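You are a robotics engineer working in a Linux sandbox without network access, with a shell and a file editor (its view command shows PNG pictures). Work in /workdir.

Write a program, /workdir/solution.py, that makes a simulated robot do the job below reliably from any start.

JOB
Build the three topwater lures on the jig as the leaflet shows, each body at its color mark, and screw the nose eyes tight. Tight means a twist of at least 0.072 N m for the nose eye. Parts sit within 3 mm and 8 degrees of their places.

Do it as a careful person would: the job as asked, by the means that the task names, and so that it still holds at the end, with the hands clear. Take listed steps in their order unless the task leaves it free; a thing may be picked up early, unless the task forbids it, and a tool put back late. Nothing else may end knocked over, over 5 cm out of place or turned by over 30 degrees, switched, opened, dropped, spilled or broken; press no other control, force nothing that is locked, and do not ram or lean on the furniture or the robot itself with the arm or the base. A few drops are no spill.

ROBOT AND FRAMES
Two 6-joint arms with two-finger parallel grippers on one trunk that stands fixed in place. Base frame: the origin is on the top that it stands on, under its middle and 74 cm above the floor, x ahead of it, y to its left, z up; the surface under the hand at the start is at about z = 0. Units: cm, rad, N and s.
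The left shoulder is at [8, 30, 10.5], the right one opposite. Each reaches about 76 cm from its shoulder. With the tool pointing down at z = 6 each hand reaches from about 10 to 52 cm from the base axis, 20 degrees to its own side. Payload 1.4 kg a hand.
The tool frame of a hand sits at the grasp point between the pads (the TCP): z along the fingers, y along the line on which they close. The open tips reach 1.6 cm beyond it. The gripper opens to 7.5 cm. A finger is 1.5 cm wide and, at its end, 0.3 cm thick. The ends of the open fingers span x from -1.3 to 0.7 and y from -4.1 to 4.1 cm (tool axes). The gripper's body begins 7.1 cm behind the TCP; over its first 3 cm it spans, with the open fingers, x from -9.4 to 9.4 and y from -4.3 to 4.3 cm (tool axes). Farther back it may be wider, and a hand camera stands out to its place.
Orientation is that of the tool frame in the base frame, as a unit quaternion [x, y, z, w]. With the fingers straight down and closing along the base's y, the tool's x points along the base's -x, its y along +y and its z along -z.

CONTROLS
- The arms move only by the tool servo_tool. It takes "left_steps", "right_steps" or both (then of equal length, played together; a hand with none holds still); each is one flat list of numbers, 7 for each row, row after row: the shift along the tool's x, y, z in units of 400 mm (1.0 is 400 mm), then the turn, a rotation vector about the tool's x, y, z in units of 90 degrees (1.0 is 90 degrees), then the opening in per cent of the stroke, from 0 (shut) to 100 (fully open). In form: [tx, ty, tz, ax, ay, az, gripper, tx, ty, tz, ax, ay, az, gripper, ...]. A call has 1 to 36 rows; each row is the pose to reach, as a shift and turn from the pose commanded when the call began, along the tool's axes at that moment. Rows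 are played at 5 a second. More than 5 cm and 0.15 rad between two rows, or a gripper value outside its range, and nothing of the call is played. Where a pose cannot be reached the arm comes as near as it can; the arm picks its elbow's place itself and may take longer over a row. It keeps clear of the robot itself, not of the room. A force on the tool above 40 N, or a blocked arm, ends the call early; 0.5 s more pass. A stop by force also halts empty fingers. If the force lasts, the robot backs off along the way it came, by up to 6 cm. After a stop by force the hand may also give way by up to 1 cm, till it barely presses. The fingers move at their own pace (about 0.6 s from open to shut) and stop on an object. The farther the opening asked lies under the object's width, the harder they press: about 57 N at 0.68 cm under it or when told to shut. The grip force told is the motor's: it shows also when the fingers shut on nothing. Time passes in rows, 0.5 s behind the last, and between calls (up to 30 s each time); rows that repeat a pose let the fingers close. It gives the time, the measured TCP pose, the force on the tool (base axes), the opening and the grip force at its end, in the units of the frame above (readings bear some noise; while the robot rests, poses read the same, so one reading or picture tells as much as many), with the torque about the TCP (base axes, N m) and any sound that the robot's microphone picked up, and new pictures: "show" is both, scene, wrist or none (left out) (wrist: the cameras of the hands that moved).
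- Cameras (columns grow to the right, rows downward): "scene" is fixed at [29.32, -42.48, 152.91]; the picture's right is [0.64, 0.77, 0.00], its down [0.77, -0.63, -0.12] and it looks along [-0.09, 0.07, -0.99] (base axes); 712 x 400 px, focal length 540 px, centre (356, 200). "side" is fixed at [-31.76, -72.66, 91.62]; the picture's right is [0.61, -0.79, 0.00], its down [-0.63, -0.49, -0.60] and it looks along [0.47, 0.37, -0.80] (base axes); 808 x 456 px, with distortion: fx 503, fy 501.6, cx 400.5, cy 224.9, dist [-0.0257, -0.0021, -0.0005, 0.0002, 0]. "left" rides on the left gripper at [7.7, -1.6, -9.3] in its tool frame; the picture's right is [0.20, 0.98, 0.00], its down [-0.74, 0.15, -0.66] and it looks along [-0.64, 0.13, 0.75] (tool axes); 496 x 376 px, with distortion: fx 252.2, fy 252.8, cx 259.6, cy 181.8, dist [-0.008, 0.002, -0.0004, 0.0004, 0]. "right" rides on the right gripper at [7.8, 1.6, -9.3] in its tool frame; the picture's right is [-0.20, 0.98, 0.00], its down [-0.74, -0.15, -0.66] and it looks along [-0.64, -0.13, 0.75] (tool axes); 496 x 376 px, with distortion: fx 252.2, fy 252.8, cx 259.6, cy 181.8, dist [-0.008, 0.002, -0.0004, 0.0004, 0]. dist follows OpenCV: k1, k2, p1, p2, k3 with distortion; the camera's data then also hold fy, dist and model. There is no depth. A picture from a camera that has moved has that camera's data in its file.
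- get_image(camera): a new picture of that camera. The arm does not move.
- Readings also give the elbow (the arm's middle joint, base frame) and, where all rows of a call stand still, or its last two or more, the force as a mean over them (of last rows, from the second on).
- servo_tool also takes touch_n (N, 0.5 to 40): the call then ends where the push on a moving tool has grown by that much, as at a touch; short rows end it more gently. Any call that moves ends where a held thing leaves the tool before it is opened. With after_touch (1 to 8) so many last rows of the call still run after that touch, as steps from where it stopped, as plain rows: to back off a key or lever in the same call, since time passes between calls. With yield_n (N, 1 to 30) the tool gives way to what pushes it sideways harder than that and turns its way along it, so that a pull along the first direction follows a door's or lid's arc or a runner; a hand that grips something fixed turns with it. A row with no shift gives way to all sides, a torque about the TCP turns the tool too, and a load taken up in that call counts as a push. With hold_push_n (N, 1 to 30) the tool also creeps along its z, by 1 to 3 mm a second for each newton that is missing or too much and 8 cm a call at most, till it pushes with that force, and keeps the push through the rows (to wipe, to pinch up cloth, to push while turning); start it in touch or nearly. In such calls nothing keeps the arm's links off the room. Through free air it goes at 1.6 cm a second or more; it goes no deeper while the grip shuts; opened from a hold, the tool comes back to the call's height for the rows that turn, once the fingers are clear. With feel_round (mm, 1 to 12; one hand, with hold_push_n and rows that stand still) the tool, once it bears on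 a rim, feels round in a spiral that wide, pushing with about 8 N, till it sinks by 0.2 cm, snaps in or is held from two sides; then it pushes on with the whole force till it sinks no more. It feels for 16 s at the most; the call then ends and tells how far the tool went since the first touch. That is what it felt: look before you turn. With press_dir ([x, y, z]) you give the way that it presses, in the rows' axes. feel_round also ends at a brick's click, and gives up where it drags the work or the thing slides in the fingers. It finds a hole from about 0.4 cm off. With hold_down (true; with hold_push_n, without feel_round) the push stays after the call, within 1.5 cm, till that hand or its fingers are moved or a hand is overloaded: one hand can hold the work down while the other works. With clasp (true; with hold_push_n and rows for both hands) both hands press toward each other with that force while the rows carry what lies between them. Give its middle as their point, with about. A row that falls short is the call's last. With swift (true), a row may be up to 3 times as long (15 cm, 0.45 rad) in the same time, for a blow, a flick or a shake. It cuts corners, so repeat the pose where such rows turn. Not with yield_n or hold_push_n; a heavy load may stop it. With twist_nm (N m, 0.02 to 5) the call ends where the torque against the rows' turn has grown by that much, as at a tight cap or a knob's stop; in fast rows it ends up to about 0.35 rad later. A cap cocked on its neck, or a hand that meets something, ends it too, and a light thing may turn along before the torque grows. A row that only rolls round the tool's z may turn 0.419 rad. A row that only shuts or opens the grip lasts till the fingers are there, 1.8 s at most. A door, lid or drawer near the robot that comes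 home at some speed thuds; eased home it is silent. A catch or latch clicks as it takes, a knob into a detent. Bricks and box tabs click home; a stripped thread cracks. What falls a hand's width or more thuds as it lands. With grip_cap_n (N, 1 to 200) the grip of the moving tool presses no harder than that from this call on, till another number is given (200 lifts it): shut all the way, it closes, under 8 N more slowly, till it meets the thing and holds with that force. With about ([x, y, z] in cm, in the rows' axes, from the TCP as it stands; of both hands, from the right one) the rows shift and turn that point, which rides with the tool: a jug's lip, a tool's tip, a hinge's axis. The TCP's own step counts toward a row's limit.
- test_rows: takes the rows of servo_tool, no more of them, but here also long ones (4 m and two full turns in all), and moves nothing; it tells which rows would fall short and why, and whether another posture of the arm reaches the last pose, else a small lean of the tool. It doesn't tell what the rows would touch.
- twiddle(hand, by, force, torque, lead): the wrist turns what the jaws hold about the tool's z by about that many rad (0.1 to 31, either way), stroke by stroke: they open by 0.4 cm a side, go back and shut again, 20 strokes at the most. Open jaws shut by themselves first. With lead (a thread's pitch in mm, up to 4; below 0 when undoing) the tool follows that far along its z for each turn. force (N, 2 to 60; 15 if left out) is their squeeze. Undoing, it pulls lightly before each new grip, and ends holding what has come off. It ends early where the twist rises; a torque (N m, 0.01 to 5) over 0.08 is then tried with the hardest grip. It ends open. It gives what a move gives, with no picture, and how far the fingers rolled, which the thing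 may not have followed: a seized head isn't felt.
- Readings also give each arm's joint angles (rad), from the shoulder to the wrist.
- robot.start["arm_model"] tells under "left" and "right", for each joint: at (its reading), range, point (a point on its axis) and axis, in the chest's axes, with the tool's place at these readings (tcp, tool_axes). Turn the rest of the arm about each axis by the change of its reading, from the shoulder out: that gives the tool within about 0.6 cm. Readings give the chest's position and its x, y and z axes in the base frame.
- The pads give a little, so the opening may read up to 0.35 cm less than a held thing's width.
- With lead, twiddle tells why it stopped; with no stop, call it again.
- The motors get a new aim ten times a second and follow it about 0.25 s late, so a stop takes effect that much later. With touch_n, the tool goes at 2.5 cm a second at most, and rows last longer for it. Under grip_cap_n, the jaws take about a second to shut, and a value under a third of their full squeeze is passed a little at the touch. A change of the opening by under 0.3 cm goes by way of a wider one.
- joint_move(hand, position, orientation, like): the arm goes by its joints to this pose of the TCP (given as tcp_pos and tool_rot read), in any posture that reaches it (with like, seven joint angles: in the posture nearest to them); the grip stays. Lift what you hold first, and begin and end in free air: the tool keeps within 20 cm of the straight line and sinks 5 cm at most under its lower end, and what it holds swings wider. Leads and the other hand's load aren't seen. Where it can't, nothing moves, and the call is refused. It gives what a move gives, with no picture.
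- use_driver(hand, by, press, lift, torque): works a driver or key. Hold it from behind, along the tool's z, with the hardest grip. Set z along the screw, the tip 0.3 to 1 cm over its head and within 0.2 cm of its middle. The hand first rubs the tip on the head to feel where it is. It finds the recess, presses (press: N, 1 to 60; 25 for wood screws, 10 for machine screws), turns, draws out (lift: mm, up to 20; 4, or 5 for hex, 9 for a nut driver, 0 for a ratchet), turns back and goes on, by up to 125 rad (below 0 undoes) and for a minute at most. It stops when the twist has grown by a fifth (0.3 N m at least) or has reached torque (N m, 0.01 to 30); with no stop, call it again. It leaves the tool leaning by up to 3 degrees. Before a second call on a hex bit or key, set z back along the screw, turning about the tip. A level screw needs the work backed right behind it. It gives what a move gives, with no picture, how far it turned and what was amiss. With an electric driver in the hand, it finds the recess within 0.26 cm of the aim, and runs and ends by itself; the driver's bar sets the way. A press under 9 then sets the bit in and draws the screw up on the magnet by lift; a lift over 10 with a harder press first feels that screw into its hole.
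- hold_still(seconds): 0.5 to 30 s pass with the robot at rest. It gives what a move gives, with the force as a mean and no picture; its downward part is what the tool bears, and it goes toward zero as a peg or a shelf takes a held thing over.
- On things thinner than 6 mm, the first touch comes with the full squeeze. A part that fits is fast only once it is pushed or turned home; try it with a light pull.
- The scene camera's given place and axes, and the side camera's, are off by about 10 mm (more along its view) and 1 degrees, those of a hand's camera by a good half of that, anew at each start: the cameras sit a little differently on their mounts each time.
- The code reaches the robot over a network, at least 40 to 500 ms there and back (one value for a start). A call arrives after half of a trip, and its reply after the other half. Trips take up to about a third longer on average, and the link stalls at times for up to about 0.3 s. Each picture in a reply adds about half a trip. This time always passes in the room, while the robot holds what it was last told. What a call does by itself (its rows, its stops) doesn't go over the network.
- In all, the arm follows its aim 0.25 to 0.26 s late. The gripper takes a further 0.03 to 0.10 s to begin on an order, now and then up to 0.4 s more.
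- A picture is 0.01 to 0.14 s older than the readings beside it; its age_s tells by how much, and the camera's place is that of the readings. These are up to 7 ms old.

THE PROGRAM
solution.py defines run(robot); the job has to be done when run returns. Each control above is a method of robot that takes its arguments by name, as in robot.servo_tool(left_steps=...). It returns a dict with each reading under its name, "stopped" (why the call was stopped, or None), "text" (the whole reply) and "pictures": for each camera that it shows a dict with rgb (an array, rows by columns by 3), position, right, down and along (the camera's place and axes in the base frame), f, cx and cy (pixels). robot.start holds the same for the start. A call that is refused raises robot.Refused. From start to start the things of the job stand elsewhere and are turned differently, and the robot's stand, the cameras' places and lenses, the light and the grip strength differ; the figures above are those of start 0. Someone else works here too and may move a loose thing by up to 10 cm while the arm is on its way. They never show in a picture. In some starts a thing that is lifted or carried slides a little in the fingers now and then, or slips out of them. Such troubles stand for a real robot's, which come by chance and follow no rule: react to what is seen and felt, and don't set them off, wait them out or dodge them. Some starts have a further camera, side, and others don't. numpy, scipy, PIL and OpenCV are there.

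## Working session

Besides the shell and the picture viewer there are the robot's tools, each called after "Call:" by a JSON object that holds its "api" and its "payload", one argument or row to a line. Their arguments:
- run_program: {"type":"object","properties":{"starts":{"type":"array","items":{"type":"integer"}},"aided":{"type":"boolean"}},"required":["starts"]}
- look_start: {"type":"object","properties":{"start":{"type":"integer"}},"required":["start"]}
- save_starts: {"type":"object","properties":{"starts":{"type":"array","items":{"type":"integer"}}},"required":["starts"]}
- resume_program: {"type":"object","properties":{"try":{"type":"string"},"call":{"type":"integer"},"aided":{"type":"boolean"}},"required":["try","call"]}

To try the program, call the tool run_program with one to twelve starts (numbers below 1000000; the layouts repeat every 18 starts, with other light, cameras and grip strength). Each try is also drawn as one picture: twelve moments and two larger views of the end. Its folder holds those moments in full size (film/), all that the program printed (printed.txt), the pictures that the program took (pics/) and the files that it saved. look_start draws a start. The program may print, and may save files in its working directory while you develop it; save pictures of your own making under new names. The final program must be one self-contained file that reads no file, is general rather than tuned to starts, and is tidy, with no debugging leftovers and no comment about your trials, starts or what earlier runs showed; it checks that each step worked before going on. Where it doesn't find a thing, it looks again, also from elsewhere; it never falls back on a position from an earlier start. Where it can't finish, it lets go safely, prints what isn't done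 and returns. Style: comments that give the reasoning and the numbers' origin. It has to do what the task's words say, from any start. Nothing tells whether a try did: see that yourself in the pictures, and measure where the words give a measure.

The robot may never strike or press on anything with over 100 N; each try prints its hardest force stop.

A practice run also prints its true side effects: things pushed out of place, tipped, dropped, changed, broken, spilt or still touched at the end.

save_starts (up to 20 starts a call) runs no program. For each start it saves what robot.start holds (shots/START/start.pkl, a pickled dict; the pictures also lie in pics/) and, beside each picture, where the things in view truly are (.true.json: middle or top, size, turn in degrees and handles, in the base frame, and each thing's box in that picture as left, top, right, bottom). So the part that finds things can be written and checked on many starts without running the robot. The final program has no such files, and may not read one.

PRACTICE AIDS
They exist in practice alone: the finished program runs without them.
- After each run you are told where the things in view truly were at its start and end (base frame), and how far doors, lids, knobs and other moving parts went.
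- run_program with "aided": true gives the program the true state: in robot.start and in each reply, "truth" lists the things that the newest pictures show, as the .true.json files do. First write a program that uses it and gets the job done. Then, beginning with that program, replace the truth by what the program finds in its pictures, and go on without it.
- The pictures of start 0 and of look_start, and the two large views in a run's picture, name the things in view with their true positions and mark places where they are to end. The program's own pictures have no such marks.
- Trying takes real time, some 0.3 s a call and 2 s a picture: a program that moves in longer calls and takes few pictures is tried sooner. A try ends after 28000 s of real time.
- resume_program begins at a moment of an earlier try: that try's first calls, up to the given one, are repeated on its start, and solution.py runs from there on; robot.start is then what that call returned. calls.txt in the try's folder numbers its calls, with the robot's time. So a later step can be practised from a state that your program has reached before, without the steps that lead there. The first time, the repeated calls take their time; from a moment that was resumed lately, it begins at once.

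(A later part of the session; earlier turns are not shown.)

```bash
cd /workdir; cat src/10_geom.py src/20_models.py
```

```text
from collections import namedtuple

import cv2
import numpy as np
from numpy.linalg import inv, norm
from scipy.ndimage import gaussian_filter, gaussian_filter1d
from scipy.spatial import ConvexHull
from scipy.spatial.transform import Rotation

# ---------------------------------------------------------------- geometry (cm, rad; poses are 4x4)

UP = np.array([0.0, 0.0, 1.0])
deg = np.radians


def unit(v):
    v = np.asarray(v, float)
    return v / norm(v)


def rotm(v):
    """Rotation matrix of a rotation vector."""
    return cv2.Rodrigues(np.array(v, float))[0]


def rotv(R):
    """Rotation vector of a rotation matrix."""
    return Rotation.from_matrix(R[:3, :3]).as_rotvec()


def pose(R=np.eye(3), p=(0, 0, 0)):
    T = np.eye(4)
    T[:3, :3], T[:3, 3] = R, p
    return T


def shift(x=0.0, y=0.0, z=0.0):
    return pose(p=(x, y, z))


def spin(angle):
    return pose(rotm([0, 0, angle]))


def motion(d):
    """Pose of a six-vector: shift, then rotation vector."""
    return pose(rotm(d[3:]), d[:3])


def six(T):
    return np.r_[T[:3, 3], rotv(T)]


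def apply(T, points):
    return np.asarray(points, float) @ T[:3, :3].T + T[:3, 3]


def heading(T):
    return np.arctan2(T[1, 0], T[0, 0])


def wrap(angle, period=2 * np.pi):
    return (angle + period / 2) % period - period / 2


def between(A, B, t):
    return pose(A[:3, :3] @ rotm(t * rotv(A[:3, :3].T @ B[:3, :3])), (1 - t) * A[:3, 3] + t * B[:3, 3])


def pointing_down(p, yaw, pitch):
    """Tool at p with its camera behind it, facing along yaw, the fingers pitched forward."""
    return pose(rotm([0, 0, yaw]) @ rotm([0, -pitch, 0]) @ np.diag([-1.0, 1.0, -1.0]), p)


def slopes(f, n, step=1e-5):
    """Value and Jacobian of f at the zero vector of length n."""
    f0 = f(np.zeros(n))
    return f0, np.array([(f(e * step) - f0) / step for e in np.eye(n)]).T


# ---------------------------------------------------------------- the things and the hand
# Sizes were measured in calibrated pictures. They describe shapes only: where the jig and the two
# boards stand is found anew in every run.

# Direction in RGB in which a material differs from what usually lies beside it.
TINT = dict(wood=unit([1, 0.2, -1.2]), orange=unit([1, -0.8, -0.7]), green=unit([-1, 2, -1]),
            white=unit([-0.3, 0, 1]), light=unit([1, 1, 1]), black=unit([-1, -1, -1]), red=unit([1, -2, 0]),
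            yellow=unit([0.5, 0.8, -2]), brass=unit([0.5, 0, -2]), any=np.zeros(3))


class Shape:
    """A convex turned shape: radii at heights above its foot."""

    def __init__(self, radii, heights):
        self.profile = np.c_[radii, heights].astype(float)
        self.height = self.profile[-1, 1]
        turn = np.arange(12) * np.pi / 6
        self.planes = planes([[r * np.cos(a), r * np.sin(a), z] for r, z in self.profile for a in turn])

    def radius(self, z):
        return np.interp(z, self.profile[:, 1], self.profile[:, 0])

    def outline(self, eye, n):
        """2n edge samples (point, direction, outward) of the silhouette as seen from eye."""
        pr = np.r_[[[0, self.profile[0, 1]]], self.profile, [[0, self.height]]]
        dr, dz = np.diff(pr, axis=0).T
        # Each conical band turns away from the eye at this angle from the direction to the eye.
        lean = dz * pr[:-1, 0] + dr * (eye[2] - pr[:-1, 1])
        edge = np.arccos(np.clip(lean / np.maximum(dz * np.hypot(*eye[:2]), 1e-9), -1, 1))
        ring = np.repeat(np.arange(1, len(edge)), 2)
        angle = np.repeat(edge, 2)[1:-1]
        rz = pr[ring]
        length = np.hypot(norm(np.diff(rz, axis=0), axis=1) * (np.sin(angle[1:]) > 1e-6), np.diff(angle) * rz[1:, 0])
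        run = np.r_[0, np.cumsum(length)]
        at = (np.arange(n) + 0.5) / n * run[-1]
        k = np.searchsorted(run, at) - 1
        halves = []
        for side in (1, -1):
            ends = []
            for f in ((at - run[k]) / length[k] + e for e in (0, 1e-4)):
                r, z = (rz[k] + f[:, None] * (rz[k + 1] - rz[k])).T
                a = np.arctan2(eye[1], eye[0]) + side * (angle[k] + f * (angle[k + 1] - angle[k]))
                ends.append(np.c_[r * np.cos(a), r * np.sin(a), z])
            along = ends[1] - ends[0]
            halves.append(np.stack([ends[0], along / norm(along, axis=1)[:, None],
                                    ends[0] - UP * pr[1:-1, 1].mean()], 1))
        return np.concatenate(halves)


def planes(points):
    return np.unique(ConvexHull(points).equations.round(6), axis=0)


LONG_BODY = Shape([0.50, 0.87, 1.13, 1.26, 1.34], np.linspace(0, 4.8, 5))
SHORT_BODY = Shape([0.58, 0.81, 1.04, 1.21, 1.335], np.linspace(0, 3.8, 5))
HEAD = Shape([1.32, 1.21, 1.035, 0.79, 0.53], np.linspace(0, 3.0, 5))
BEAD = Shape([0.43, 0.64, 0.7, 0.64, 0.43], np.linspace(0, 1.1, 5))
HUB = Shape([0.55, 0.55], [0, 1.0])
BARREL = Shape([0.62, 0.62, 0.35], [0, 0.9, 1.3])
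COLLAR = Shape([0.72, 0.72, 0.42], [0, 0.84, 1.42])
PEDESTAL = Shape([0.43, 0.43], [0, 0.8])
SHAFT_LENGTH = 12.0     # foot of the collar to the tip
TAIL = 1.4              # the tail eye reaches this far below the collar
ROD = 0.15              # radius of the shaft's rod
BLADE = 2.3             # reach of a propeller's blades
EYE_HEIGHT = 2.6

# Half length, half width and height of the jig and of the two boards.
BLOCKS = dict(jig=(12.5, 3.2, 2.2), tall=(10.0, 9.5, 1.9), small=(10.0, 9.5, 1.9))
NAMES = dict(jig="jig", tall="board of shafts, bodies and heads", small="board of small parts")
SLOTS = dict(white=(-8.5, 0.6), orange=(0.0, 0.6), green=(8.5, 0.6))


class Part:
    """A part stands on a block (host) or is in the hand; place is the pose of its foot in that frame."""

    def __init__(self, kind, shape, tint, host, x, y, z):
        self.kind, self.shape, self.tint, self.host = kind, shape, tint, host
        self.place = shift(x, y, z)
        self.board, self.home = host, self.place
        self.height = dict(shaft=SHAFT_LENGTH, eye=EYE_HEIGHT).get(kind, shape.height)


def stock():
    """All parts as they are laid out on the boards."""
    row = (-6.5, 0.0, 6.5)
    parts = [Part("shaft", COLLAR, "brass", "tall", x, 6.5, 1.9) for x in row]
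    parts += [Part("body", shape, tint, "tall", x, 0, 1.9)
              for x, shape, tint in zip(row, (LONG_BODY, LONG_BODY, SHORT_BODY), ("green", "white", "orange"))]
    parts += [Part("head", HEAD, tint, "tall", x, -6.5, 1.9) for x, tint in zip(row, ("black", "yellow", "red"))]
    parts += [Part("propeller", HUB, None, "small", x, y, 2.7) for x in (0.2, 7.0) for y in (0.5, 6.8)]
    parts += [Part("bead", BEAD, "red", "small", x, -6.5, 2.7) for x in row]
    parts += [Part("eye", BARREL, "brass", "small", -6.8, y, 2.7) for y in (-1.8, 2.5, 6.8)]
    return parts


PEDESTALS = [part.place for part in stock() if part.host == "small"]

# The hand camera's nominal pose in the tool frame, from the data of its pictures.
CAMERA = pose(Rotation.from_matrix(np.array([[-0.2026, 0.9793, -0.001], [-0.739, -0.153, -0.656],
                                             [-0.6427, -0.1324, 0.7546]]).T).as_matrix(), [7.75, 1.6, -9.34])
FINGERTIP = 1.6         # beyond the TCP


def segment(a, b, n, outward, span=(0.08, 0.92)):
    """n edge samples (point, direction, outward) of a straight edge."""
    a, b = np.array(a, float), np.array(b, float)
    t = np.linspace(*span, n)[:, None]
    return np.stack([a + t * (b - a), np.tile(b - a, (n, 1)), np.tile(outward, (n, 1))], 1)


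def finger_edges(width, camera_y):
    """Outline of both fingers in the tool frame; corners are given from the pad's plane outward."""
    tip, tip_out, tip_far = [0.53, 0, 1.522], [0.576, 0.269, 1.586], [-0.683, -0.037, 1.421]
    knee, root_out = [0.585, 0.754, -1.186], [0.59, 2.468, -5.299]
    root_far, root_near = [-5.304, 0.236, -3.756], [0.749, 0.251, -5.902]
    both = []
    for side in (-1, 1):
        e = [segment(tip_out, knee, 10, [0, 1, 0], (0.12, 0.88)), segment(knee, root_out, 16, [0, 1, 0], (0.08, 0.8)),
             segment(tip, tip_out, 3, [0, 0, 1], (0.35, 0.65))]
        if side < 0 or width / 2 > camera_y + 0.3:      # the camera looks onto this finger's pad
            e += [segment(tip, tip_far, 3, [0, -1, 0], (0.3, 0.7)),
                  segment(tip_far, root_far, 22, [0, -1, 0], (0.05, 0.85))]
        elif width / 2 < camera_y - 0.3:
            e.append(segment(tip, root_near, 20, [0, -1, 0], (0.05, 0.8)))
        e = np.concatenate(e)
        e[:, 0, 1] += width / 2
        e[:, :, 1] *= side
        both.append(e)
    return np.concatenate(both)


_KNEE = [[0.6, 0.76, -1.2], [0.6, 0.05, -1.2], [-3, 0.1, -1.2], [-3, 0.76, -1.2]]
FINGER = [planes([[0.6, 0, 1.6], [0.6, 0.28, 1.6], [-0.7, 0, 1.5], [-0.7, 0.28, 1.5]] + _KNEE),
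          planes(_KNEE + [[0.6, 2.5, -5.3], [0.75, 0.2, -5.9], [-5.4, 0.2, -3.8], [-5.4, 2.5, -5.3],
                          [0.75, 3.2, -7.1], [0.75, 0.2, -7.1], [-7, 0.2, -7.1], [-7, 3.2, -7.1]])]
RAIL = planes([[x, y, z] for x in (-8, 0.7) for y in (-7, 7) for z in (-12, -6.6)])
BODY = planes([[x, y, z] for x in (-9.4, 9.4) for y in (-4.3, 4.3) for z in (-16, -7.1)])


def finger_hulls(width):
    hulls = []
    for side in (-1, 1):
        for hull in FINGER:
            hull = hull.copy()
            hull[:, 3] -= hull[:, 1] * width / 2
            hull[:, 1] *= side
            hulls.append(hull)
    return hulls


def hidden(eye, points, hull, margin):
    """Which points lie behind or in a convex hull, grown by margin, as seen from eye."""
    start = hull[:, :3] @ eye + hull[:, 3] - margin
    rate = (points - eye) @ hull[:, :3].T
    t = -start / np.where(np.abs(rate) < 1e-9, 1e-9, rate)
    return np.where(rate < 0, t, 0).max(1) < np.where(rate >= 0, t, 1).min(1).clip(None, 1)


def rectangle(x, y, hx, hy, z, nx, ny, span):
    return np.concatenate([segment([x - hx, y + s * hy, z], [x + hx, y + s * hy, z], nx, [0, s, 0], span)
                           for s in (-1, 1)] +
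                          [segment([x + s * hx, y - hy, z], [x + s * hx, y + hy, z], ny, [s, 0, 0], span)
                           for s in (-1, 1)])


def turned(edges, T):
    return np.stack([apply(T, edges[:, 0]), edges[:, 1] @ T[:3, :3].T, edges[:, 2] @ T[:3, :3].T], 1)


def blade_edges():
    """Outer half of a propeller's blade along +x: an eight-sided plate, twisted by 0.47 rad."""
    t = np.arange(-3, 4) * np.pi / 4
    corners = np.c_[1.41 + 0.87 * np.cos(t), 0.59 * np.sin(t)[:, None] * [np.cos(0.47), np.sin(0.47)] + [-0.02, 0.5]]
    edges = np.concatenate([segment(a, b, 5, (a + b) / 2 - [1.41, 0, 0.5], (0.15, 0.85))
                            for a, b in zip(corners, corners[1:])])
    return edges[edges[:, 0, 0] > 1.2]


def part_edges(part, eye):
    """Edge samples of a single part in its frame."""
    if part.kind != "propeller":
        return part.shape.outline(eye, 24)
    edges = np.concatenate([turned(blade_edges(), spin(angle)) for angle in (0, np.pi)])
    return edges[~hidden(eye, edges[:, 0], HUB.planes, 0.1)]


def block_edges(name, eye, parts):
    """Edge samples and their tints of a block with its parts, less what the parts hide, in its frame."""
    half = BLOCKS[name]
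    groups = []
    for axis in (0, 1):
        for side in (-1, 1):
            out, along = np.eye(3)[axis] * side, np.eye(3)[1 - axis] * half[1 - axis]
            near = eye @ out > half[axis]
            # The jig's foot is lost in its own shadow, so only its far rims count.
            if not (near and name == "jig"):
                middle = out * half[axis] + UP * (0 if near else half[2])
                groups.append((segment(middle - along, middle + along, 24, out, (0.03, 0.97)),
                               "black" if name == "jig" else "wood", None))
    solids = [(p.shape, p.place, p.tint) for p in parts or () if p.host == name]
    if name == "jig":
        for colour, (x, y) in SLOTS.items():
            mark = rectangle(x, -2.0, 1.8, 0.8, half[2], 10, 6, (0.15, 0.85))
            groups.append((mark, "light" if colour == "white" else colour, None))
            groups.append((rectangle(x, y, 0.75, 0.2, half[2], 4, 0, (0.25, 0.75)), "black", None))
    if name == "small" and parts:
        solids += [(PEDESTAL, T @ shift(z=-0.8), "black") for T in PEDESTALS]
    for i, (shape, T, tint) in enumerate(solids):
        if tint:
            groups.append((turned(shape.outline(apply(inv(T), eye), 18 if shape.height > 2 else 8), T), tint, i))
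    edges = np.concatenate([g[0] for g in groups])
    tints = np.concatenate([np.tile(TINT[g[1]], (len(g[0]), 1)) for g in groups])
    owner = np.concatenate([[g[2]] * len(g[0]) for g in groups])
    seen = np.ones(len(edges), bool)
    for i, (shape, T, _) in enumerate(solids):
        back = inv(T)
        seen &= ~hidden(apply(back, eye), apply(back, edges[:, 0]), shape.planes, 0.05) | (owner == i)
    return edges[seen], tints[seen]
```

```bash
cd /workdir; cat src/30_vision.py src/35_scene.py src/40_arm.py
```

```text
# ---------------------------------------------------------------- pictures

def contrast(step, tint):
    """Size of a step in RGB along a tint; where the tint is zero, any change of colour counts."""
    return np.where(tint.any(-1), (step * tint).sum(-1), norm(step, axis=-1))


class Picture:
    """One picture with its lens; points are in the camera's frame."""

    def __init__(self, data):
        self.rgb = data["rgb"].astype(np.float32)
        self.gradients = {}
        self.focal = np.array([data["f"], data.get("fy", data["f"])])
        self.centre = np.array([data["cx"], data["cy"]])
        self.dist = np.array(data.get("dist", np.zeros(5)))
        axes = np.array([data["right"], data["down"], data["along"]]).T
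        self.told = pose(Rotation.from_matrix(axes).as_matrix(), data["position"])

    def project(self, points):
        z = np.maximum(points[..., 2], 0.5)
        x, y, k = points[..., 0] / z, points[..., 1] / z, self.dist
        r = np.minimum(x * x + y * y, 4)
        g = 1 + k[0] * r + k[1] * r * r
        return self.centre + self.focal * np.stack([x * g + 2 * k[2] * x * y + k[3] * (r + 2 * x * x),
                                                    y * g + 2 * k[3] * x * y + k[2] * (r + 2 * y * y)], -1)

    def inside(self, uv, margin=3):
        return ((uv > margin) & (uv < np.array(self.rgb.shape[1::-1]) - 1 - margin)).all(-1)

    def sample(self, uv, image=None):
        uv = uv.astype(np.float32)
        return cv2.remap(self.rgb if image is None else image, uv[..., 0], uv[..., 1], cv2.INTER_LINEAR,
                         borderMode=cv2.BORDER_REPLICATE)

    def normals(self, edges):
        """Pixels and outward pixel normals of edge samples."""
        uv = self.project(edges[:, 0])
        along = self.project(edges[:, 0] + 1e-3 * edges[:, 1]) - uv
        n = along[:, ::-1] * [-1, 1] / (norm(along, axis=1)[:, None] + 1e-12)
        return uv, n * np.sign(((self.project(edges[:, 0] + 1e-3 * edges[:, 2]) - uv) * n).sum(1))[:, None]

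    def scan(self, uv, n, tints, reach):
        """Offset along n, within reach pixels, at which the tint drops most, and the size of that drop."""
        t = np.arange(-reach - 3, reach + 3.01, 0.5)
        line = uv[:, None] + t[None, :, None] * n[:, None]
        profile = sum(self.sample(line + o * (n[:, ::-1] * [1, -1])[:, None]) for o in (-1, 0, 1)) / 3
        drop = contrast(-2 * gaussian_filter1d(profile, 1.4, axis=1, order=1)[:, 5:-5], tints[:, None])
        t = t[5:-5]
        peak = (drop[:, 1:-1] > drop[:, :-2]) & (drop[:, 1:-1] >= drop[:, 2:])
        i = np.argmax(np.where(peak, drop[:, 1:-1] * np.exp(-0.5 * (t[1:-1] / reach) ** 2), -1), 1) + 1
        k = np.arange(len(uv))
        a, b, c = drop[k, i - 1], drop[k, i], drop[k, i + 1]
        return t[i] + 0.25 * (a - c) / np.minimum(a - 2 * b + c, -1e-6), np.where(peak[k, i - 1], b, 0)

    def support(self, uv, n, tints, blur):
        """How well the picture bears out the edges, for each of many trial placings uv[trial, sample]."""
        if blur not in self.gradients:
            soft = cv2.GaussianBlur(self.rgb, (0, 0), blur)
            self.gradients[blur] = [cv2.Sobel(soft, -1, *d) / 8 for d in ((1, 0), (0, 1))]
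        gx, gy = (self.sample(uv, g) for g in self.gradients[blur])
        drop = contrast(-gx * n[..., :1] - gy * n[..., 1:], tints)
        return (np.clip(drop, 0, 12 / blur) * self.inside(uv)).sum(-1)


EDGE_NOISE = 0.5    # px; single edges fit to about 0.15 px, but the errors of neighbours are alike

# The unknowns, what the picture tells about them, and the numbers of edge samples that fit and that are in view.
Fit = namedtuple("Fit", "d information good count")


def fit_edges(picture, model, placing, prior, reaches, start=None):
    """Fits a model's edges to the picture, looking for them within ever fewer pixels (reaches).

    placing(d) is the pose of the model in the camera's frame for unknowns d, whose prior mean is zero
    and covariance prior. model(T) gives the edges and tints in view at pose T.
    """
    d = np.zeros(len(prior)) if start is None else start.copy()
    firm = inv(prior)
    for reach in reaches:
        T = placing(d)
        edges, tints = model(T)
        if len(edges) < 4:
            return Fit(d, 0 * firm, 0, len(edges))
        uv, n = picture.normals(turned(edges, T))
        offset, strength = picture.scan(uv, n, tints, reach)
        found = strength > 4        # grey levels a pixel: about twice the grain
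        points, n, goal = edges[found, 0], n[found], (uv + offset[:, None] * n)[found]
        for _ in range(3):
            miss, J = slopes(lambda e: ((picture.project(apply(placing(d + e), points)) - goal) * n).sum(1), len(d))
            weight = 1 / (1 + (miss / (0.2 * reach)) ** 2) / EDGE_NOISE ** 2
            information = J.T @ (J * weight[:, None])
            d = d - np.linalg.solve(information + firm, J.T @ (weight * miss) + firm @ d)
    return Fit(d, information, int((np.abs(miss) < 0.8).sum()), len(edges))


def match(picture, model, placing, prior):
    """Like fit_edges, but finds the model anywhere within three spreads of the prior."""
    size = len(prior)
    edges, tints = model(placing(np.zeros(size)))
    if len(edges) < 8:
        return Fit(np.zeros(size), 0 * prior, 0, len(edges))
    root = np.linalg.cholesky(prior)
    points, flow = slopes(lambda e: apply(placing(root @ e), edges[:, 0]).ravel(), size)
    pixel_flow = slopes(lambda e: picture.project((points + flow @ e).reshape(-1, 3)).ravel(), size)[1]
    _, pixels, ways = np.linalg.svd(pixel_flow / np.sqrt(len(edges)), full_matrices=False)
    if pixels[0] < 2:
        return fit_edges(picture, model, placing, prior, [r for r in (6, 4, 3, 2, 2) if r < 2.5 + 3 * pixels[0]])

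    # The three directions that move the picture most are searched in steps of about 3 px,
    # and the three best places that lie well apart are refined.
    axes = [np.linspace(-3, 3, 2 * int(min(14, p + 0.5)) + 1) * (p > 0.5) for p in pixels[:3]]
    grid = np.stack(np.meshgrid(*axes), -1).reshape(-1, 3)
    normals = picture.normals(turned(edges, placing(np.zeros(size))))[1]
    support = np.concatenate([
        picture.support(picture.project((points + some @ ways[:3] @ flow.T).reshape(len(some), -1, 3)), normals, tints, 2.2)
        for some in np.array_split(grid, len(grid) // 1000 + 1)])
    reaches = (9, 6, 4, 3, 2) if pixels[0] > 9 else (4, 3, 2, 2)
    fits = []
    for _ in range(3):
        best = grid[support.argmax()]
        fits.append(fit_edges(picture, model, placing, prior, reaches, root @ (best @ ways[:3])))
        support[norm((grid - best) * pixels[:3], axis=1) < 1.2 * reaches[0]] = 0
    return max(fits, key=lambda fit: fit.good - 0.5 * fit.d @ inv(prior) @ fit.d)

def find_from_above(picture, name, parts, allowed):
    """Rough place (x, y, yaw) of a block in the fixed camera's picture, among the places allowed(x, y, yaw).

    The bare block is slid over a top view of the table; its best matches are then tried with the parts
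    on them, which tell the two boards, and the sides of a board, apart.
    """
    step, pad = 0.5, 30
    x, y = np.meshgrid(np.arange(-25, 85, step), np.arange(-105, 45, step), indexing="ij")
    uv = picture.project(apply(inv(picture.told), np.stack([x, y, 0 * x + BLOCKS[name][2]], -1)))
    gx, gy = np.gradient(cv2.GaussianBlur(picture.sample(uv), (0, 0), 1.0), axis=(0, 1))
    x, y = x[pad:-pad, pad:-pad], y[pad:-pad, pad:-pad]
    edges, tints = block_edges(name, 150 * UP, None)
    yaws = np.radians(np.arange(0, 360, 4))
    score = np.zeros((len(yaws),) + x.shape, np.float32)
    for layer, yaw in zip(score, yaws):
        drops = {}
        for (point, _, out), tint in zip(turned(edges, spin(yaw)), tints):
            key = (*out, *tint)
            if key not in drops:
                drops[key] = np.clip(-(gx * out[0] + gy * out[1]) @ tint, 0, 12)
            i, j = np.round(point[:2] / step).astype(int) + pad
            layer += drops[key][i:i + x.shape[0], j:j + x.shape[1]]
        layer *= allowed(x, y, yaw)
    best = (0, None)
    nudges = np.stack(np.meshgrid(*[np.linspace(-1.2, 1.2, 9)] * 2, [0]), -1).reshape(-1, 1, 3)
    for _ in range(10):
        k, i, j = np.unravel_index(score.argmax(), score.shape)
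        if score[k, i, j] <= 0:
            break
        score[np.abs(wrap(yaws - yaws[k])) < 0.5, max(i - 10, 0):i + 10, max(j - 10, 0):j + 10] = 0
        for yaw in yaws[k] + np.radians([-3, -1.5, 0, 1.5, 3]):
            T = shift(x[i, j], y[i, j]) @ spin(yaw)
            edges, tints = block_edges(name, apply(inv(T), picture.told[:3, 3]), parts)
            n = picture.normals(turned(edges, inv(picture.told) @ T))[1]
            uv = picture.project(apply(inv(picture.told), apply(T, edges[:, 0]) + nudges))
            support = picture.support(uv, n, tints, 1.0) / len(edges)
            if support.max() > best[0]:
                best = (support.max(), np.r_[T[:2, 3] + nudges[support.argmax(), 0, :2], yaw])
    LOG("above", name, best)  # DEV
    return best[1]


# ---------------------------------------------------------------- the arm

class Chain:
    """Kinematics of the right arm as its motors read it."""
    MOVING = [0, 1, 3, 4, 5, 6]     # the third entry of the readings is a joint without travel

    def __init__(self, start):
        model, chest = start["arm_model"]["right"], np.array(start["chest position"])
        self.rest = np.array(model["at"])[self.MOVING]
        self.limits = np.array(model["range"])[self.MOVING]
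        self.limits[2, 0] = 0.55    # the arm is straight at 0.24; near there a small move swings the joints widely
        self.points = np.array(model["point"])[self.MOVING] + chest
        self.axes = np.array([unit(a) for a in np.array(model["axis"])[self.MOVING]])
        self.tool = pose(Rotation.from_matrix(np.array(model["tool_axes"]).T).as_matrix(), model["tcp"] + chest)

    def forward(self, q):
        """Tool pose and Jacobian."""
        R, t = np.eye(3), np.zeros(3)
        points, axes = np.empty((6, 3)), np.empty((6, 3))
        for i in range(6):
            points[i], axes[i] = R @ self.points[i] + t, R @ self.axes[i]
            R = R @ rotm(self.axes[i] * (q[i] - self.rest[i]))
            t = points[i] - R @ self.points[i]
        T = pose(R, t) @ self.tool
        return T, np.vstack([np.cross(axes, T[:3, 3] - points).T, axes.T])

    def polar(self, p):
        """Distance and bearing of a point from the first joint."""
        x, y = p[:2] - self.points[0, :2]
        return np.hypot(x, y), np.arctan2(y, x)

    def inverse(self, T, q=None):
        """Joint angles for a pose, or None."""
        if q is None:
            q = np.r_[self.polar(T[:3, 3])[1], 0.3, 1.5, 1.2, np.pi / 2, 0]
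            q[5] = self.axes[5, 2] * wrap(heading(T) + np.pi - q[0])
        scale = np.r_[1, 1, 1, 20, 20, 20]      # 1 rad counts as 20 cm
        for _ in range(40):
            now, J = self.forward(q)
            miss = np.r_[T[:3, 3] - now[:3, 3], rotv(T @ inv(now))] * scale
            if np.abs(miss).max() < 1e-3:
                return q
            J = J * scale[:, None]
            step = np.linalg.solve(J.T @ J + 0.01 * np.eye(6), J.T @ miss)
            q = q + step * min(1, 0.4 / np.abs(step).max())
        return None

    def room(self, q):
        """How far the joints are from their limits."""
        return -1.0 if q is None else np.minimum(q - self.limits[:, 0], self.limits[:, 1] - q).min()


class Survey:
    """Kalman filter over what the motors do not tell and over the places of the three blocks.

    The true tool pose is modelled as: stand * chain(angles + offsets + sag) * tool * rest, where rest
    takes up what the other terms miss near the present posture.
    """
    OFFSET, SAG, TOOL, STAND, REST = slice(0, 6), slice(6, 12), slice(12, 18), slice(18, 21), slice(21, 27)
    BLOCK = dict(jig=slice(27, 30), tall=slice(30, 33), small=slice(33, 36))
    REST_SPREAD = np.r_[[0.06] * 3, [0.004] * 3]

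    def __init__(self, chain):
        self.chain = chain
        self.x = np.zeros(36)
        self.x[self.STAND] = -0.45, 0, -0.02    # the stand bows under the arm's weight
        self.cov = np.diag(np.r_[1e-4, 0.025, 0.025, 0.025, 0.025, 0.06, [0.02] * 6, [0.2] * 3, [0.015] * 3,
                                 0.4, 0.012, 0.012, self.REST_SPREAD, [1] * 9] ** 2)
        self.last = np.eye(4)

    def tool(self, q, x=None):
        x = self.x if x is None else x
        lever = self.chain.forward(q)[1][2] / 40    # of a weight at the tool, in units of 40 cm
        bent = self.chain.forward(q + x[self.OFFSET] + x[self.SAG] * lever)[0]
        return motion(np.r_[0, 0, x[self.STAND], 0]) @ bent @ motion(x[self.TOOL]) @ motion(x[self.REST])

    def angles(self, T, q=None):
        """Motor angles at which the tool truly is at T, or None."""
        q = self.chain.inverse(T, q)
        for _ in range(3):
            if q is not None:
                q = self.chain.inverse(self.chain.forward(q)[0] @ inv(self.tool(q)) @ T, q)
        return q

    def block(self, name, x=None):
        bx, by, yaw = (self.x if x is None else x)[self.BLOCK[name]]
        return shift(bx, by) @ spin(yaw)

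    def reset(self, name, place, spread):
        k = self.BLOCK[name]
        self.x[k] = place
        self.cov[k, :] = self.cov[:, k] = 0
        self.cov[k, k] = np.diag(np.square(spread))

    def loosen(self, name, slack):
        """A block may have slid by about slack, and turned so that its corners move as much."""
        k = self.BLOCK[name]
        self.cov[k, k] += np.diag(np.square([slack, slack, slack / 14]))

    def moved_to(self, q):
        """What was learnt about the last posture fades over some 15 cm or 0.75 rad."""
        here = self.chain.forward(q)[0]
        way = six(inv(self.last) @ here)
        keep = np.exp(-(0.3 + norm(way[:3]) + 20 * norm(way[3:])) / 15)
        self.last, k = here, self.REST
        self.x[k] *= keep
        self.cov[k, :] *= keep
        self.cov[:, k] *= keep
        self.cov[k, k] += np.diag(self.REST_SPREAD ** 2 * (1 - keep ** 2))

    def expect(self, name, q):
        """Pose of a block in the tool frame, with the Jacobian of a small motion ahead of that pose."""
        def seen(e):
            return inv(self.tool(q, self.x + e)) @ self.block(name, self.x + e)
        T = seen(0)
        return T, slopes(lambda e: six(seen(e) @ inv(T)), len(self.x))[1]

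    def learn(self, J, d, information):
        """Takes in a fit that moved the expected pose by d under the prior J cov J'."""
        prior = J @ self.cov @ J.T
        gain = self.cov @ J.T @ inv(prior)
        self.x += gain @ d
        self.cov -= gain @ (prior - inv(inv(prior) + information)) @ gain.T
        self.cov = (self.cov + self.cov.T) / 2


class Stuck(Exception):
    """A step did not work out."""


class Moved(Stuck):
    """A block is not where it was; the argument is its name."""


class Missing(Stuck):
    """A part is not in its place, so that trying again is of no use."""


class Arm:
    """The right arm with its camera. It is moved in motor angles, so that each joint's friction can be allowed for."""
    # From the readings of slow moves (rad): a joint can rest up to PLAY from its aim, and trails it by LAG.
    PLAY = np.array([0.006, 0.018, 0.02, 0.014, 0.013, 0.012])
    LAG = np.array([0.0035, 0.008, 0.0095, 0.0085, 0.0075, 0.0065])

    def __init__(self, robot):
        self.robot = robot
        self.chain = Chain(robot.start)
        self.survey = Survey(self.chain)
        self.mount = CAMERA
        self.note(robot.start)
        # Rows count from the robot's own aim. It is known exactly only after a move by the joints.
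        self.aim, self.aim_known, self.opening = self.q, False, 7.5

    def note(self, reply):
        read = pose(Rotation.from_quat(reply["right_tool_rot"]).as_matrix(), reply["right_tcp_pos"])
        if "right" in reply.get("pictures", {}):
            self.picture = Picture(reply["pictures"]["right"])
            read = self.picture.told @ inv(CAMERA)      # the same reading with one more digit
        self.q = self.chain.inverse(read, np.array(reply["right_joint angles"])[Chain.MOVING])
        self.width = reply["right_width"]
        self.twist = np.dot(reply["right_moment"], UP)

    @property
    def pose(self):
        return self.survey.tool(self.q)

    def call(self, control, **arguments):
        try:
            reply = control(**arguments)
        except self.robot.Refused as refusal:
            raise Stuck(f"a move was refused: {refusal}")
        self.note(reply)
        if reply["stopped"] or "out of reach" in reply["text"]:
            self.aim, self.aim_known = self.q, False
            raise Stuck(reply["stopped"] or "the arm fell short")

    def play(self, aims, opening=None, look=False, **options):
        """Plays a list of aims, five a second, with one opening for all or one for each."""
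        openings = np.broadcast_to(self.opening if opening is None else opening, len(aims))
        self.opening = openings[-1]
        aims = np.clip(aims, self.chain.limits[:, 0] + 0.003, self.chain.limits[:, 1] - 0.003)
        scale = np.r_[[40] * 3, [np.pi / 2] * 3]
        for k in range(0, len(aims), 36):
            back = inv(self.chain.forward(self.aim)[0])
            rows = [np.r_[six(back @ self.chain.forward(q)[0]) / scale, min(width / 0.075, 100)]
                    for q, width in zip(aims[k:k + 36], openings[k:])]
            self.call(self.robot.servo_tool, right_steps=np.ravel(rows).tolist(),
                      show="wrist" if look and k + 36 >= len(aims) else "none", **options)
            self.aim = aims[k + len(rows) - 1]

    def angles(self, T, near):
        q = self.survey.angles(T, near)
        if self.chain.room(q) < -0.015:     # within a joint's play of its limit it comes near enough
            raise Stuck("a pose is out of reach")
        return q

    def go(self, *poses, settle=False, **options):
        """Goes along straight lines, by up to 3 cm and 0.12 rad a row."""
        path = [self.aim]
        for T in poses:
            A, B = (self.chain.forward(q)[0] for q in (path[-1], self.angles(T, path[-1])))
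            way = six(inv(A) @ B)
            n = int(max(norm(way[:3]) / 3, norm(way[3:]) / 0.12)) + 1
            for i in range(1, n + 1):
                path.append(self.chain.inverse(between(A, B, i / n), path[-1]))
                if self.chain.room(path[-1]) < -0.015:
                    raise Stuck("a way is out of reach")
        end = path[-1]
        if settle:      # a dying wobble leaves each joint in the middle of its play
            path += [end + f * self.PLAY for f in (1, -1, 0.7, -0.7, 0.4, -0.4)]
        self.play(path[1:] + [end], **options)

    def jump(self, T):
        """Goes by the joints; for free air only."""
        q = self.angles(T, self.q)
        told = self.chain.forward(q)[0]
        self.call(self.robot.joint_move, hand="right", position=told[:3, 3].tolist(),
                  orientation=Rotation.from_matrix(told[:3, :3]).as_quat().tolist())
        self.aim, self.aim_known = q, True

    def creep(self, T, step=0.4, **options):
        """A short move in which each joint's aim leads it by its lag. Pressing on something gives about 10 N a cm."""
        miss, lead = self.angles(T, self.q) - self.q, self.aim - self.q
        pulling = lead * np.sign(miss) > 0.6 * self.LAG
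        lead = np.where(pulling, np.clip(lead, -2 * self.LAG, 2 * self.LAG), np.sign(miss) * self.LAG)
        lead = np.where(np.abs(miss) < 0.0012, 0.7 * np.clip(self.aim - self.q, -self.LAG, self.LAG), lead)
        way = six(inv(self.pose) @ T)
        n = int(max(norm(way[:3]) / step, norm(way[3:]) / 0.05)) + 1
        self.play([self.q + lead + miss * i / n for i in range(1, n + 1)], **options)

    def fine(self, T, point, tolerance, tries=3):
        """Creeps till a point of the tool frame is within tolerance of where T has it."""
        for _ in range(tries):
            if norm(apply(T, point) - apply(self.pose, point)) > tolerance:
                self.creep(T)

    def trace(self, poses, **options):
        """Follows a list of close poses, one a row, each joint's aim leading it by its lag."""
        q, lead, aims = self.q, np.clip(self.aim - self.q, -self.LAG, self.LAG), []
        for T in poses:
            new = self.angles(T, q)
            lead = np.where(np.abs(new - q) > (0.0008 if aims else 0.003), np.sign(new - q) * self.LAG, lead)
            q = new
            aims.append(q + lead)
        self.play(aims, **options)

    def grip(self, opening, **options):
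        """Works the fingers. The aim is first put where the joints are, since the jolt would shake them toward it.

        That takes a row of its own: only a row that does nothing else waits for the fingers.
        """
        self.play([self.q] * 3, [self.opening, opening, opening], **options)
```

```bash
cd /workdir; cat src/50_sight.py src/60_plan.py src/90_dev.py dev/full.py
```

```text
# ---------------------------------------------------------------- seeing with the hand camera

class Sight:
    """Finds the blocks and single parts in the newest picture of the hand camera."""

    def __init__(self, arm, parts):
        self.arm, self.parts, self.survey = arm, parts, arm.survey

    def calibrate(self):
        """Finds how the camera truly sits on the hand from the outline of the fingers. Tells whether it did."""
        arm, picture = self.arm, self.arm.picture
        edges = finger_edges(arm.width, CAMERA[1, 3])
        tints = np.tile(TINT["black"], (len(edges), 1))
        seen = turned(edges, inv(CAMERA))
        r = np.arange(-1.5, 1.51, 0.1)      # the mount is off by about 0.5 cm and 0.5 degrees
        trials = np.stack(np.meshgrid(r, r, r[::2]), -1).reshape(-1, 3)
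        score = picture.support(picture.project(seen[None, :, 0] - trials[:, None]), picture.normals(seen)[1], tints, 2)
        fit = fit_edges(picture, lambda T: (edges, tints), lambda d: inv(CAMERA @ motion(d)),
                        np.diag(np.r_[[0.5] * 3, [0.008] * 3] ** 2), (6, 4, 3, 2, 2), np.r_[trials[score.argmax()], 0, 0, 0])
        LOG("calibrate", fit.good, fit.count, fit.d)  # DEV
        arm.mount = CAMERA @ motion(fit.d)
        return fit.good > 0.6 * fit.count

    def in_view(self, points, skip=None):
        """Which points of the tool frame the camera sees past the fingers and the held part."""
        arm = self.arm
        eye, local = arm.mount[:3, 3], apply(inv(arm.mount), points)
        seen = (local[:, 2] > 2) & arm.picture.inside(arm.picture.project(local))
        for hull in finger_hulls(arm.width) + [RAIL]:
            seen &= ~hidden(eye, points, hull, 0.1)
        for part in self.parts:
            if part.host == "hand" and part is not skip:
                back = inv(part.place)
                seen &= ~hidden(apply(back, eye), apply(back, points), part.shape.planes, 0.15)
        return seen

    def block(self, name, slack=0.0):
        """Fits a block that may have slid by about slack, and updates the survey. Tells whether it was found."""
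        arm = self.arm
        self.survey.moved_to(arm.q)
        self.survey.loosen(name, slack)
        expected, J = self.survey.expect(name, arm.q)
        prior = J @ self.survey.cov @ J.T
        to_camera = inv(arm.mount)

        def placing(d):
            return to_camera @ motion(d) @ expected

        def model(T):
            edges, tints = block_edges(name, inv(T)[:3, 3], self.parts)
            seen = self.in_view(apply(arm.mount @ T, edges[:, 0]))
            return edges[seen], tints[seen]

        fit = match(arm.picture, model, placing, prior)
        surprise = fit.d @ inv(prior) @ fit.d
        LOG(f"block {name} {fit.good}/{fit.count} slack {slack} surprise {surprise:.1f} d {fit.d.round(3)}")  # DEV
        DRAW(arm.picture, placing(fit.d), model, name)  # DEV
        # Shadows and stripes spoil up to half of the edges. The wider the search, the more fit by chance.
        enough = 0.6 if np.trace(prior[:3, :3]) > 0.5 ** 2 else 0.45
        if fit.good < max(16, enough * fit.count) or surprise > 50:
            return False
        self.survey.learn(J, fit.d, fit.information)
        return True

    def outline(self, part, moved, spread):
        """Fits a single part whose pose in the tool frame is moved(d), d having the given spread."""
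        arm = self.arm
        to_camera = inv(arm.mount)

        def model(T):
            edges = part_edges(part, inv(T)[:3, 3])
            edges = edges[self.in_view(apply(arm.mount @ T, edges[:, 0]), part)]
            return edges, np.tile(TINT["any"], (len(edges), 1))

        return match(arm.picture, model, lambda d: to_camera @ moved(d), np.diag(np.square(spread)))

    def held(self, part):
        """Corrects the place of the held part if it has slid along its axis or, being a shaft, rolled in the pads."""
        def moved(d):
            return motion(np.r_[0, 0, 0, 0, d[3], 0]) @ part.place @ shift(*d[:3])

        fit = self.outline(part, moved, [0.03, 0.03, 0.3, 0.04 if part.kind == "shaft" else 0.002])
        LOG("heldfit", part.kind, fit.good, fit.count, fit.d)  # DEV
        # The place at which it was gripped is the more exact one, unless the picture differs from it by
        # over three times its own scatter, which is 0.06 cm and 0.011 rad.
        if fit.good > 0.55 * fit.count and (abs(fit.d[2] - 0.04) > 0.2 or abs(fit.d[3]) > 0.035):
            LOG("SLID")  # DEV
            part.place = moved(fit.d * [0, 0, 1, 1])

    def standing(self, part):
        """Tells whether a part is seen at its place on its block."""
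        T = inv(self.arm.pose) @ self.survey.block(part.host) @ part.place
        fit = self.outline(part, lambda d: T @ motion(np.r_[d[:3], 0, 0, d[3]]), [0.06, 0.06, 0.04, 0.07])
        LOG("standing", part.kind, part.tint, part.host, fit.good, fit.count, fit.d)  # DEV
        STAND(self, part)  # DEV
        # Of a part that is there half of the outline or more fits, of an empty pin a third at most.
        return fit.good > max(10, 0.42 * fit.count)

# ---------------------------------------------------------------- where the hand may go

class Planner:
    """Keeps the hand clear of the parts and of the robot, and chooses grasps."""

    def __init__(self, arm, parts):
        self.arm, self.parts, self.survey, self.chain = arm, parts, arm.survey, arm.chain

    def world(self, part):
        return self.survey.block(part.host) @ part.place

    @staticmethod
    def balls(part):
        """Balls (centre, radius) that fill a part, in its frame."""
        z = np.arange(-TAIL if part.kind == "shaft" else 0, part.height + 0.01, 0.5)
        radius = np.where(z <= part.shape.height, part.shape.radius(z), 0.75 if part.kind == "eye" else ROD)
        out = [[0, 0, h, r] for h, r in zip(z, radius)]
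        if part.kind == "propeller":
            out += [[x, 0, 0.5, 0.5] for x in (-1.9, -1.1, 1.1, 1.9)]
        return np.array(out, float)

    def obstacles(self, skip=()):
        out = [[[0, 0, z, 5.5 if z < 7 else 3] for z in range(0, 50, 3)]]       # the mast
        for part in self.parts:
            if part.host in BLOCKS and part not in skip:
                balls = self.balls(part)
                out.append(np.c_[apply(self.world(part), balls[:, :3]), balls[:, 3]])
        return np.concatenate(out)

    def clearance(self, T, width, obstacles):
        """Gaps from the obstacles to the fingers and to the gripper's body, at least."""
        local = apply(inv(T), obstacles[:, :3])
        gaps = [((local @ hull[:, :3].T + hull[:, 3]).max(1) - obstacles[:, 3]).min()
                for hull in finger_hulls(width) + [BODY]]
        return min(gaps[:4]), gaps[4]

    def reachable(self, T):
        """Room in rad to the joints' limits; below zero also where the camera would meet the shoulder."""
        q = self.survey.angles(T)
        room = self.chain.room(q)
        if room > 0:
            # test_rows refuses poses with the camera within about 6.5 cm of the shoulder.
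            shoulder = apply(shift(*self.chain.points[0]) @ spin(q[0] - self.chain.rest[0]),
                             self.chain.points[1] - self.chain.points[0])
            room = min(room, (norm(apply(T, CAMERA[:3, 3]) - shoulder) - 7.6) / 10)
        return room

    def margin(self, T, width, obstacles):
        """How comfortable a pose is: 1 is enough, below 0 it is out of reach or touches something."""
        fingers, body = self.clearance(T, width, obstacles)
        gaps = min(fingers / 0.8, body / 1.0)
        return gaps if gaps < 0 else min(gaps, self.reachable(T) / 0.05)

    def at(self, r, bearing, z, yaw):
        """The least pitched pose at this place, or else nearer, that is well in reach.

        The wrist's limit lets an upright hand get only some 16 cm high; a pitched one gets higher and farther.
        """
        for radius in np.arange(r, 13, -3):
            p = np.r_[self.chain.points[0, :2] + radius * np.array([np.cos(bearing), np.sin(bearing)]), z]
            for pitch in deg([0, 5, 10, 14, 18, 22, 26, 30, 35]):
                if self.reachable(pointing_down(p, yaw, pitch)) > 0.05:
                    return pointing_down(p, yaw, pitch)
        raise Stuck("a place is out of reach")

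    def cruise(self):
        """Height at which the fingertips and the held part pass 1.5 cm over all the parts."""
        hang = max([FINGERTIP] + [norm(apply(p.place, self.balls(p)[0, :3])) for p in self.parts if p.host == "hand"])
        return max(self.world(p)[2, 3] + p.height for p in self.parts if p.host in BLOCKS) + hang + 1.5

    def lifted(self, T, height):
        """T moved straight up toward a height, as far as it stays in reach."""
        for z in np.arange(height - T[2, 3], 0.5, -1.0):
            if self.reachable(shift(z=z) @ T) > 0.03:
                return shift(z=z) @ T
        return T

    def way_up(self, T):
        """Poses that lead from T straight up and then in to where the hand can swing round."""
        height = self.cruise()
        r, bearing = self.chain.polar(T[:3, 3])
        yaw = bearing + np.clip(wrap(heading(T) + np.pi - bearing), -0.5, 0.5)
        way = [self.lifted(T, height), self.at(max(r, 17), bearing, height, yaw)]
        # Tall things such as the leaflet stand beyond the work, so the hand swings within 28 cm.
        return way + ([self.at(28, bearing, height, yaw)] if r > 30 else [])

    def travel(self, T, **options):
        """Goes to T over all the parts; both ends must be free above."""
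        arm = self.arm
        up, down = self.way_up(arm.pose), self.way_up(T)
        if not arm.aim_known:
            arm.go(*up)
            arm.jump(up[-1])
            up = up[-1:]
        qa, qb = self.survey.angles(up[-1]), self.survey.angles(down[-1])
        n = int(np.abs(qb - qa).max() / 0.3) + 1
        arm.go(*up, *[self.survey.tool(qa + (qb - qa) * i / n) for i in range(1, n)], *down[::-1], T, **options)

    def grasp(self, part, goal, style):
        """Chooses how to take a part so that it can also be put on at goal, the pose of its foot.

        Returns the tool's pose in the part's frame and the turn about the part's axis at the goal.
        """
        here, obstacles = self.world(part), self.obstacles(skip=[part])
        best = (-9, None, None)

        def yaws(T, turns):
            return [a for a in turns if abs(wrap(heading(T) + a - self.chain.polar(T[:3, 3])[1])) < 1.75]

        def rate(T, grip, lifts):
            tools = [shift(z=z) @ T @ grip for z in lifts]
            aside = abs(wrap(heading(tools[0]) + np.pi - self.chain.polar(T[:3, 3])[1]))
            return min(1, *(self.margin(tool, style.opening, obstacles) for tool in tools)) - 0.1 * aside

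        circle = deg(np.arange(0, 360, 10))
        sides = deg(np.r_[style.sides, np.add(style.sides, 180)])
        for pitch in deg(style.pitches):
            grips = {a: pointing_down(UP * style.height, a, pitch) for a in np.r_[circle, sides]}
            taking = {a: rate(here, grips[a], (0, style.lift)) for a in yaws(here, sides)}
            if max(taking.values(), default=-1) < 0:
                continue
            putting = {b: rate(goal, grips[b], style.travel) for b in yaws(goal, circle)}
            for a, first in taking.items():
                for b, second in putting.items():
                    if part.kind == "shaft" and abs(wrap(b - a, np.pi)) > 0.01:     # the tail eye must meet the slot
                        continue
                    score = min(first, second) + 0.2 * max(first, second) - 0.5 * pitch
                    if score > best[0]:
                        best = (score, grips[a], b - a)
            if best[0] > 0.8:
                break
        LOG("grasp", part.kind, part.tint, round(best[0], 2), best[1] is not None and np.degrees([np.arccos(-best[1][2, 2]), wrap(heading(here @ best[1]) + np.pi), wrap(heading(goal @ best[1]) + best[2] + np.pi)]).round())  # DEV
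        if best[0] < -0.1:
            raise Stuck(f"no way to take the {part.kind}")
        return best[1:]


import pickle, time
np.set_printoptions(precision=3, suppress=True, linewidth=170)
class Stream:
    def append(s, e):
        with open('log.pkl', 'ab') as f: pickle.dump(e, f)
DEV = dict(n=0, log=Stream(), robot=None, t=0, where={})
def LOG(*a):
    with open('log.txt', 'a') as f: print(f"[{DEV['n']}]", *a, file=f)
def DRAW(picture, T, model, tag):
    DEV['log'].append(('draw', DEV['n'], tag, picture.project(apply(T, model(T)[0][:, 0]))))
class Spy:
    def __init__(s, r):
        s.r = r; s.Refused = r.Refused; DEV['robot'] = s; s.start = dict(r.start)
        s.truth = s.start.get('truth')
        DEV['log'].append(('start', 0, s.start)); LOG('wall', time.strftime('%H:%M:%S'))
    def __getattr__(s, k):
        def f(**kw):
            out = getattr(s.r, k)(**kw)
            DEV['n'] += 1; DEV['log'].append((k, DEV['n'], kw, out)); DEV['t'] = out.get('time', DEV['t'])
            if out.get('pictures') and 'truth' in out: s.truth = out['truth']
            extra = [l for l in out['text'].split('\n') if not l.startswith(('left_', 'right_', 'chest', 'time', 'right joints allow', 'left joints allow', 'taken'))]
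            if extra: LOG(k, extra)
            return out
        return f
def TRUTH(name): return [t for t in DEV['robot'].truth if t['name'] == name]
def seed_from_truth(survey):
    j = TRUTH('lure jig')[0]; a = TRUTH('white lure body')[0]; p = TRUTH('propeller')
    by = np.radians(p[0]['yaw']); B = np.mean([t['centre'] for t in p], 0) + rotm([0, 0, by]) @ [-3.6, -3.65, 0]
    for n, c, y in (('jig', j['centre'], j['yaw']), ('tall', a['centre'], a['yaw']), ('small', B, p[0]['yaw'])):
        survey.reset(n, [c[0], c[1], np.radians(y)], [1, 1, 0.04])

def T_(n): LOG(n, [(t['centre'], t['yaw'], t['tilt']) for t in TRUTH(n)])
def dev_run(robot, main):
    robot = Spy(robot)
    try: main(robot)
    except Exception:
        import traceback; LOG(traceback.format_exc()[-700:])
    LOG('wall', time.strftime('%H:%M:%S'), DEV['t'])
NAME = dict(shaft='shaft', propeller='propeller', bead='bead', body='body', head='head', eye='nose')
def near(name, p):
    c = [t for t in DEV['robot'].truth or [] if name in t['name']]
    return min(c, key=lambda t: norm(np.array(t['centre']) - p)) if c else None
def HELD(job, part, tag):
    """predicted centre vs truth, both relative to the jig (or the board at the pick)"""
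    mid = 5.3 if part.kind == 'shaft' else part.height / 2
    P = apply(job.arm.pose @ part.place, [0, 0, mid]); j = near('jig', P)
    if j and tag not in ('gripped', 'lifted'): P = apply(shift(*j['centre'][:2]) @ spin(np.radians(j['yaw'])) @ inv(job.survey.block('jig')), P)
    t = near(NAME[part.kind], P)
    LOG('held', tag, part.kind, 'w', job.arm.width, t and ((np.array(t['centre']) - P).round(2), 'yaw', round(wrap(t['yaw'] - np.degrees(heading(job.arm.pose @ part.place)), 180)), 'tilt', t['tilt']))
    DEV['log'].append(('held', DEV['n'], tag, part.kind, part.tint, part.height, part.place.copy(), job.arm.mount, job.arm.width, job.arm.pose, job.survey.block('jig')))
def STAND(s, part):
    DEV['log'].append(('stand', DEV['n'], s.parts.index(part), [(p.host, p.place.copy()) for p in s.parts], s.arm.mount, s.arm.width, s.arm.pose, s.survey.x.copy()))

real_run = run
def main(robot):
    try: real_run(robot); LOG('END')
    finally: robot.get_image(camera='right'); robot.get_image(camera='scene')
def run(robot): dev_run(robot, main)
```

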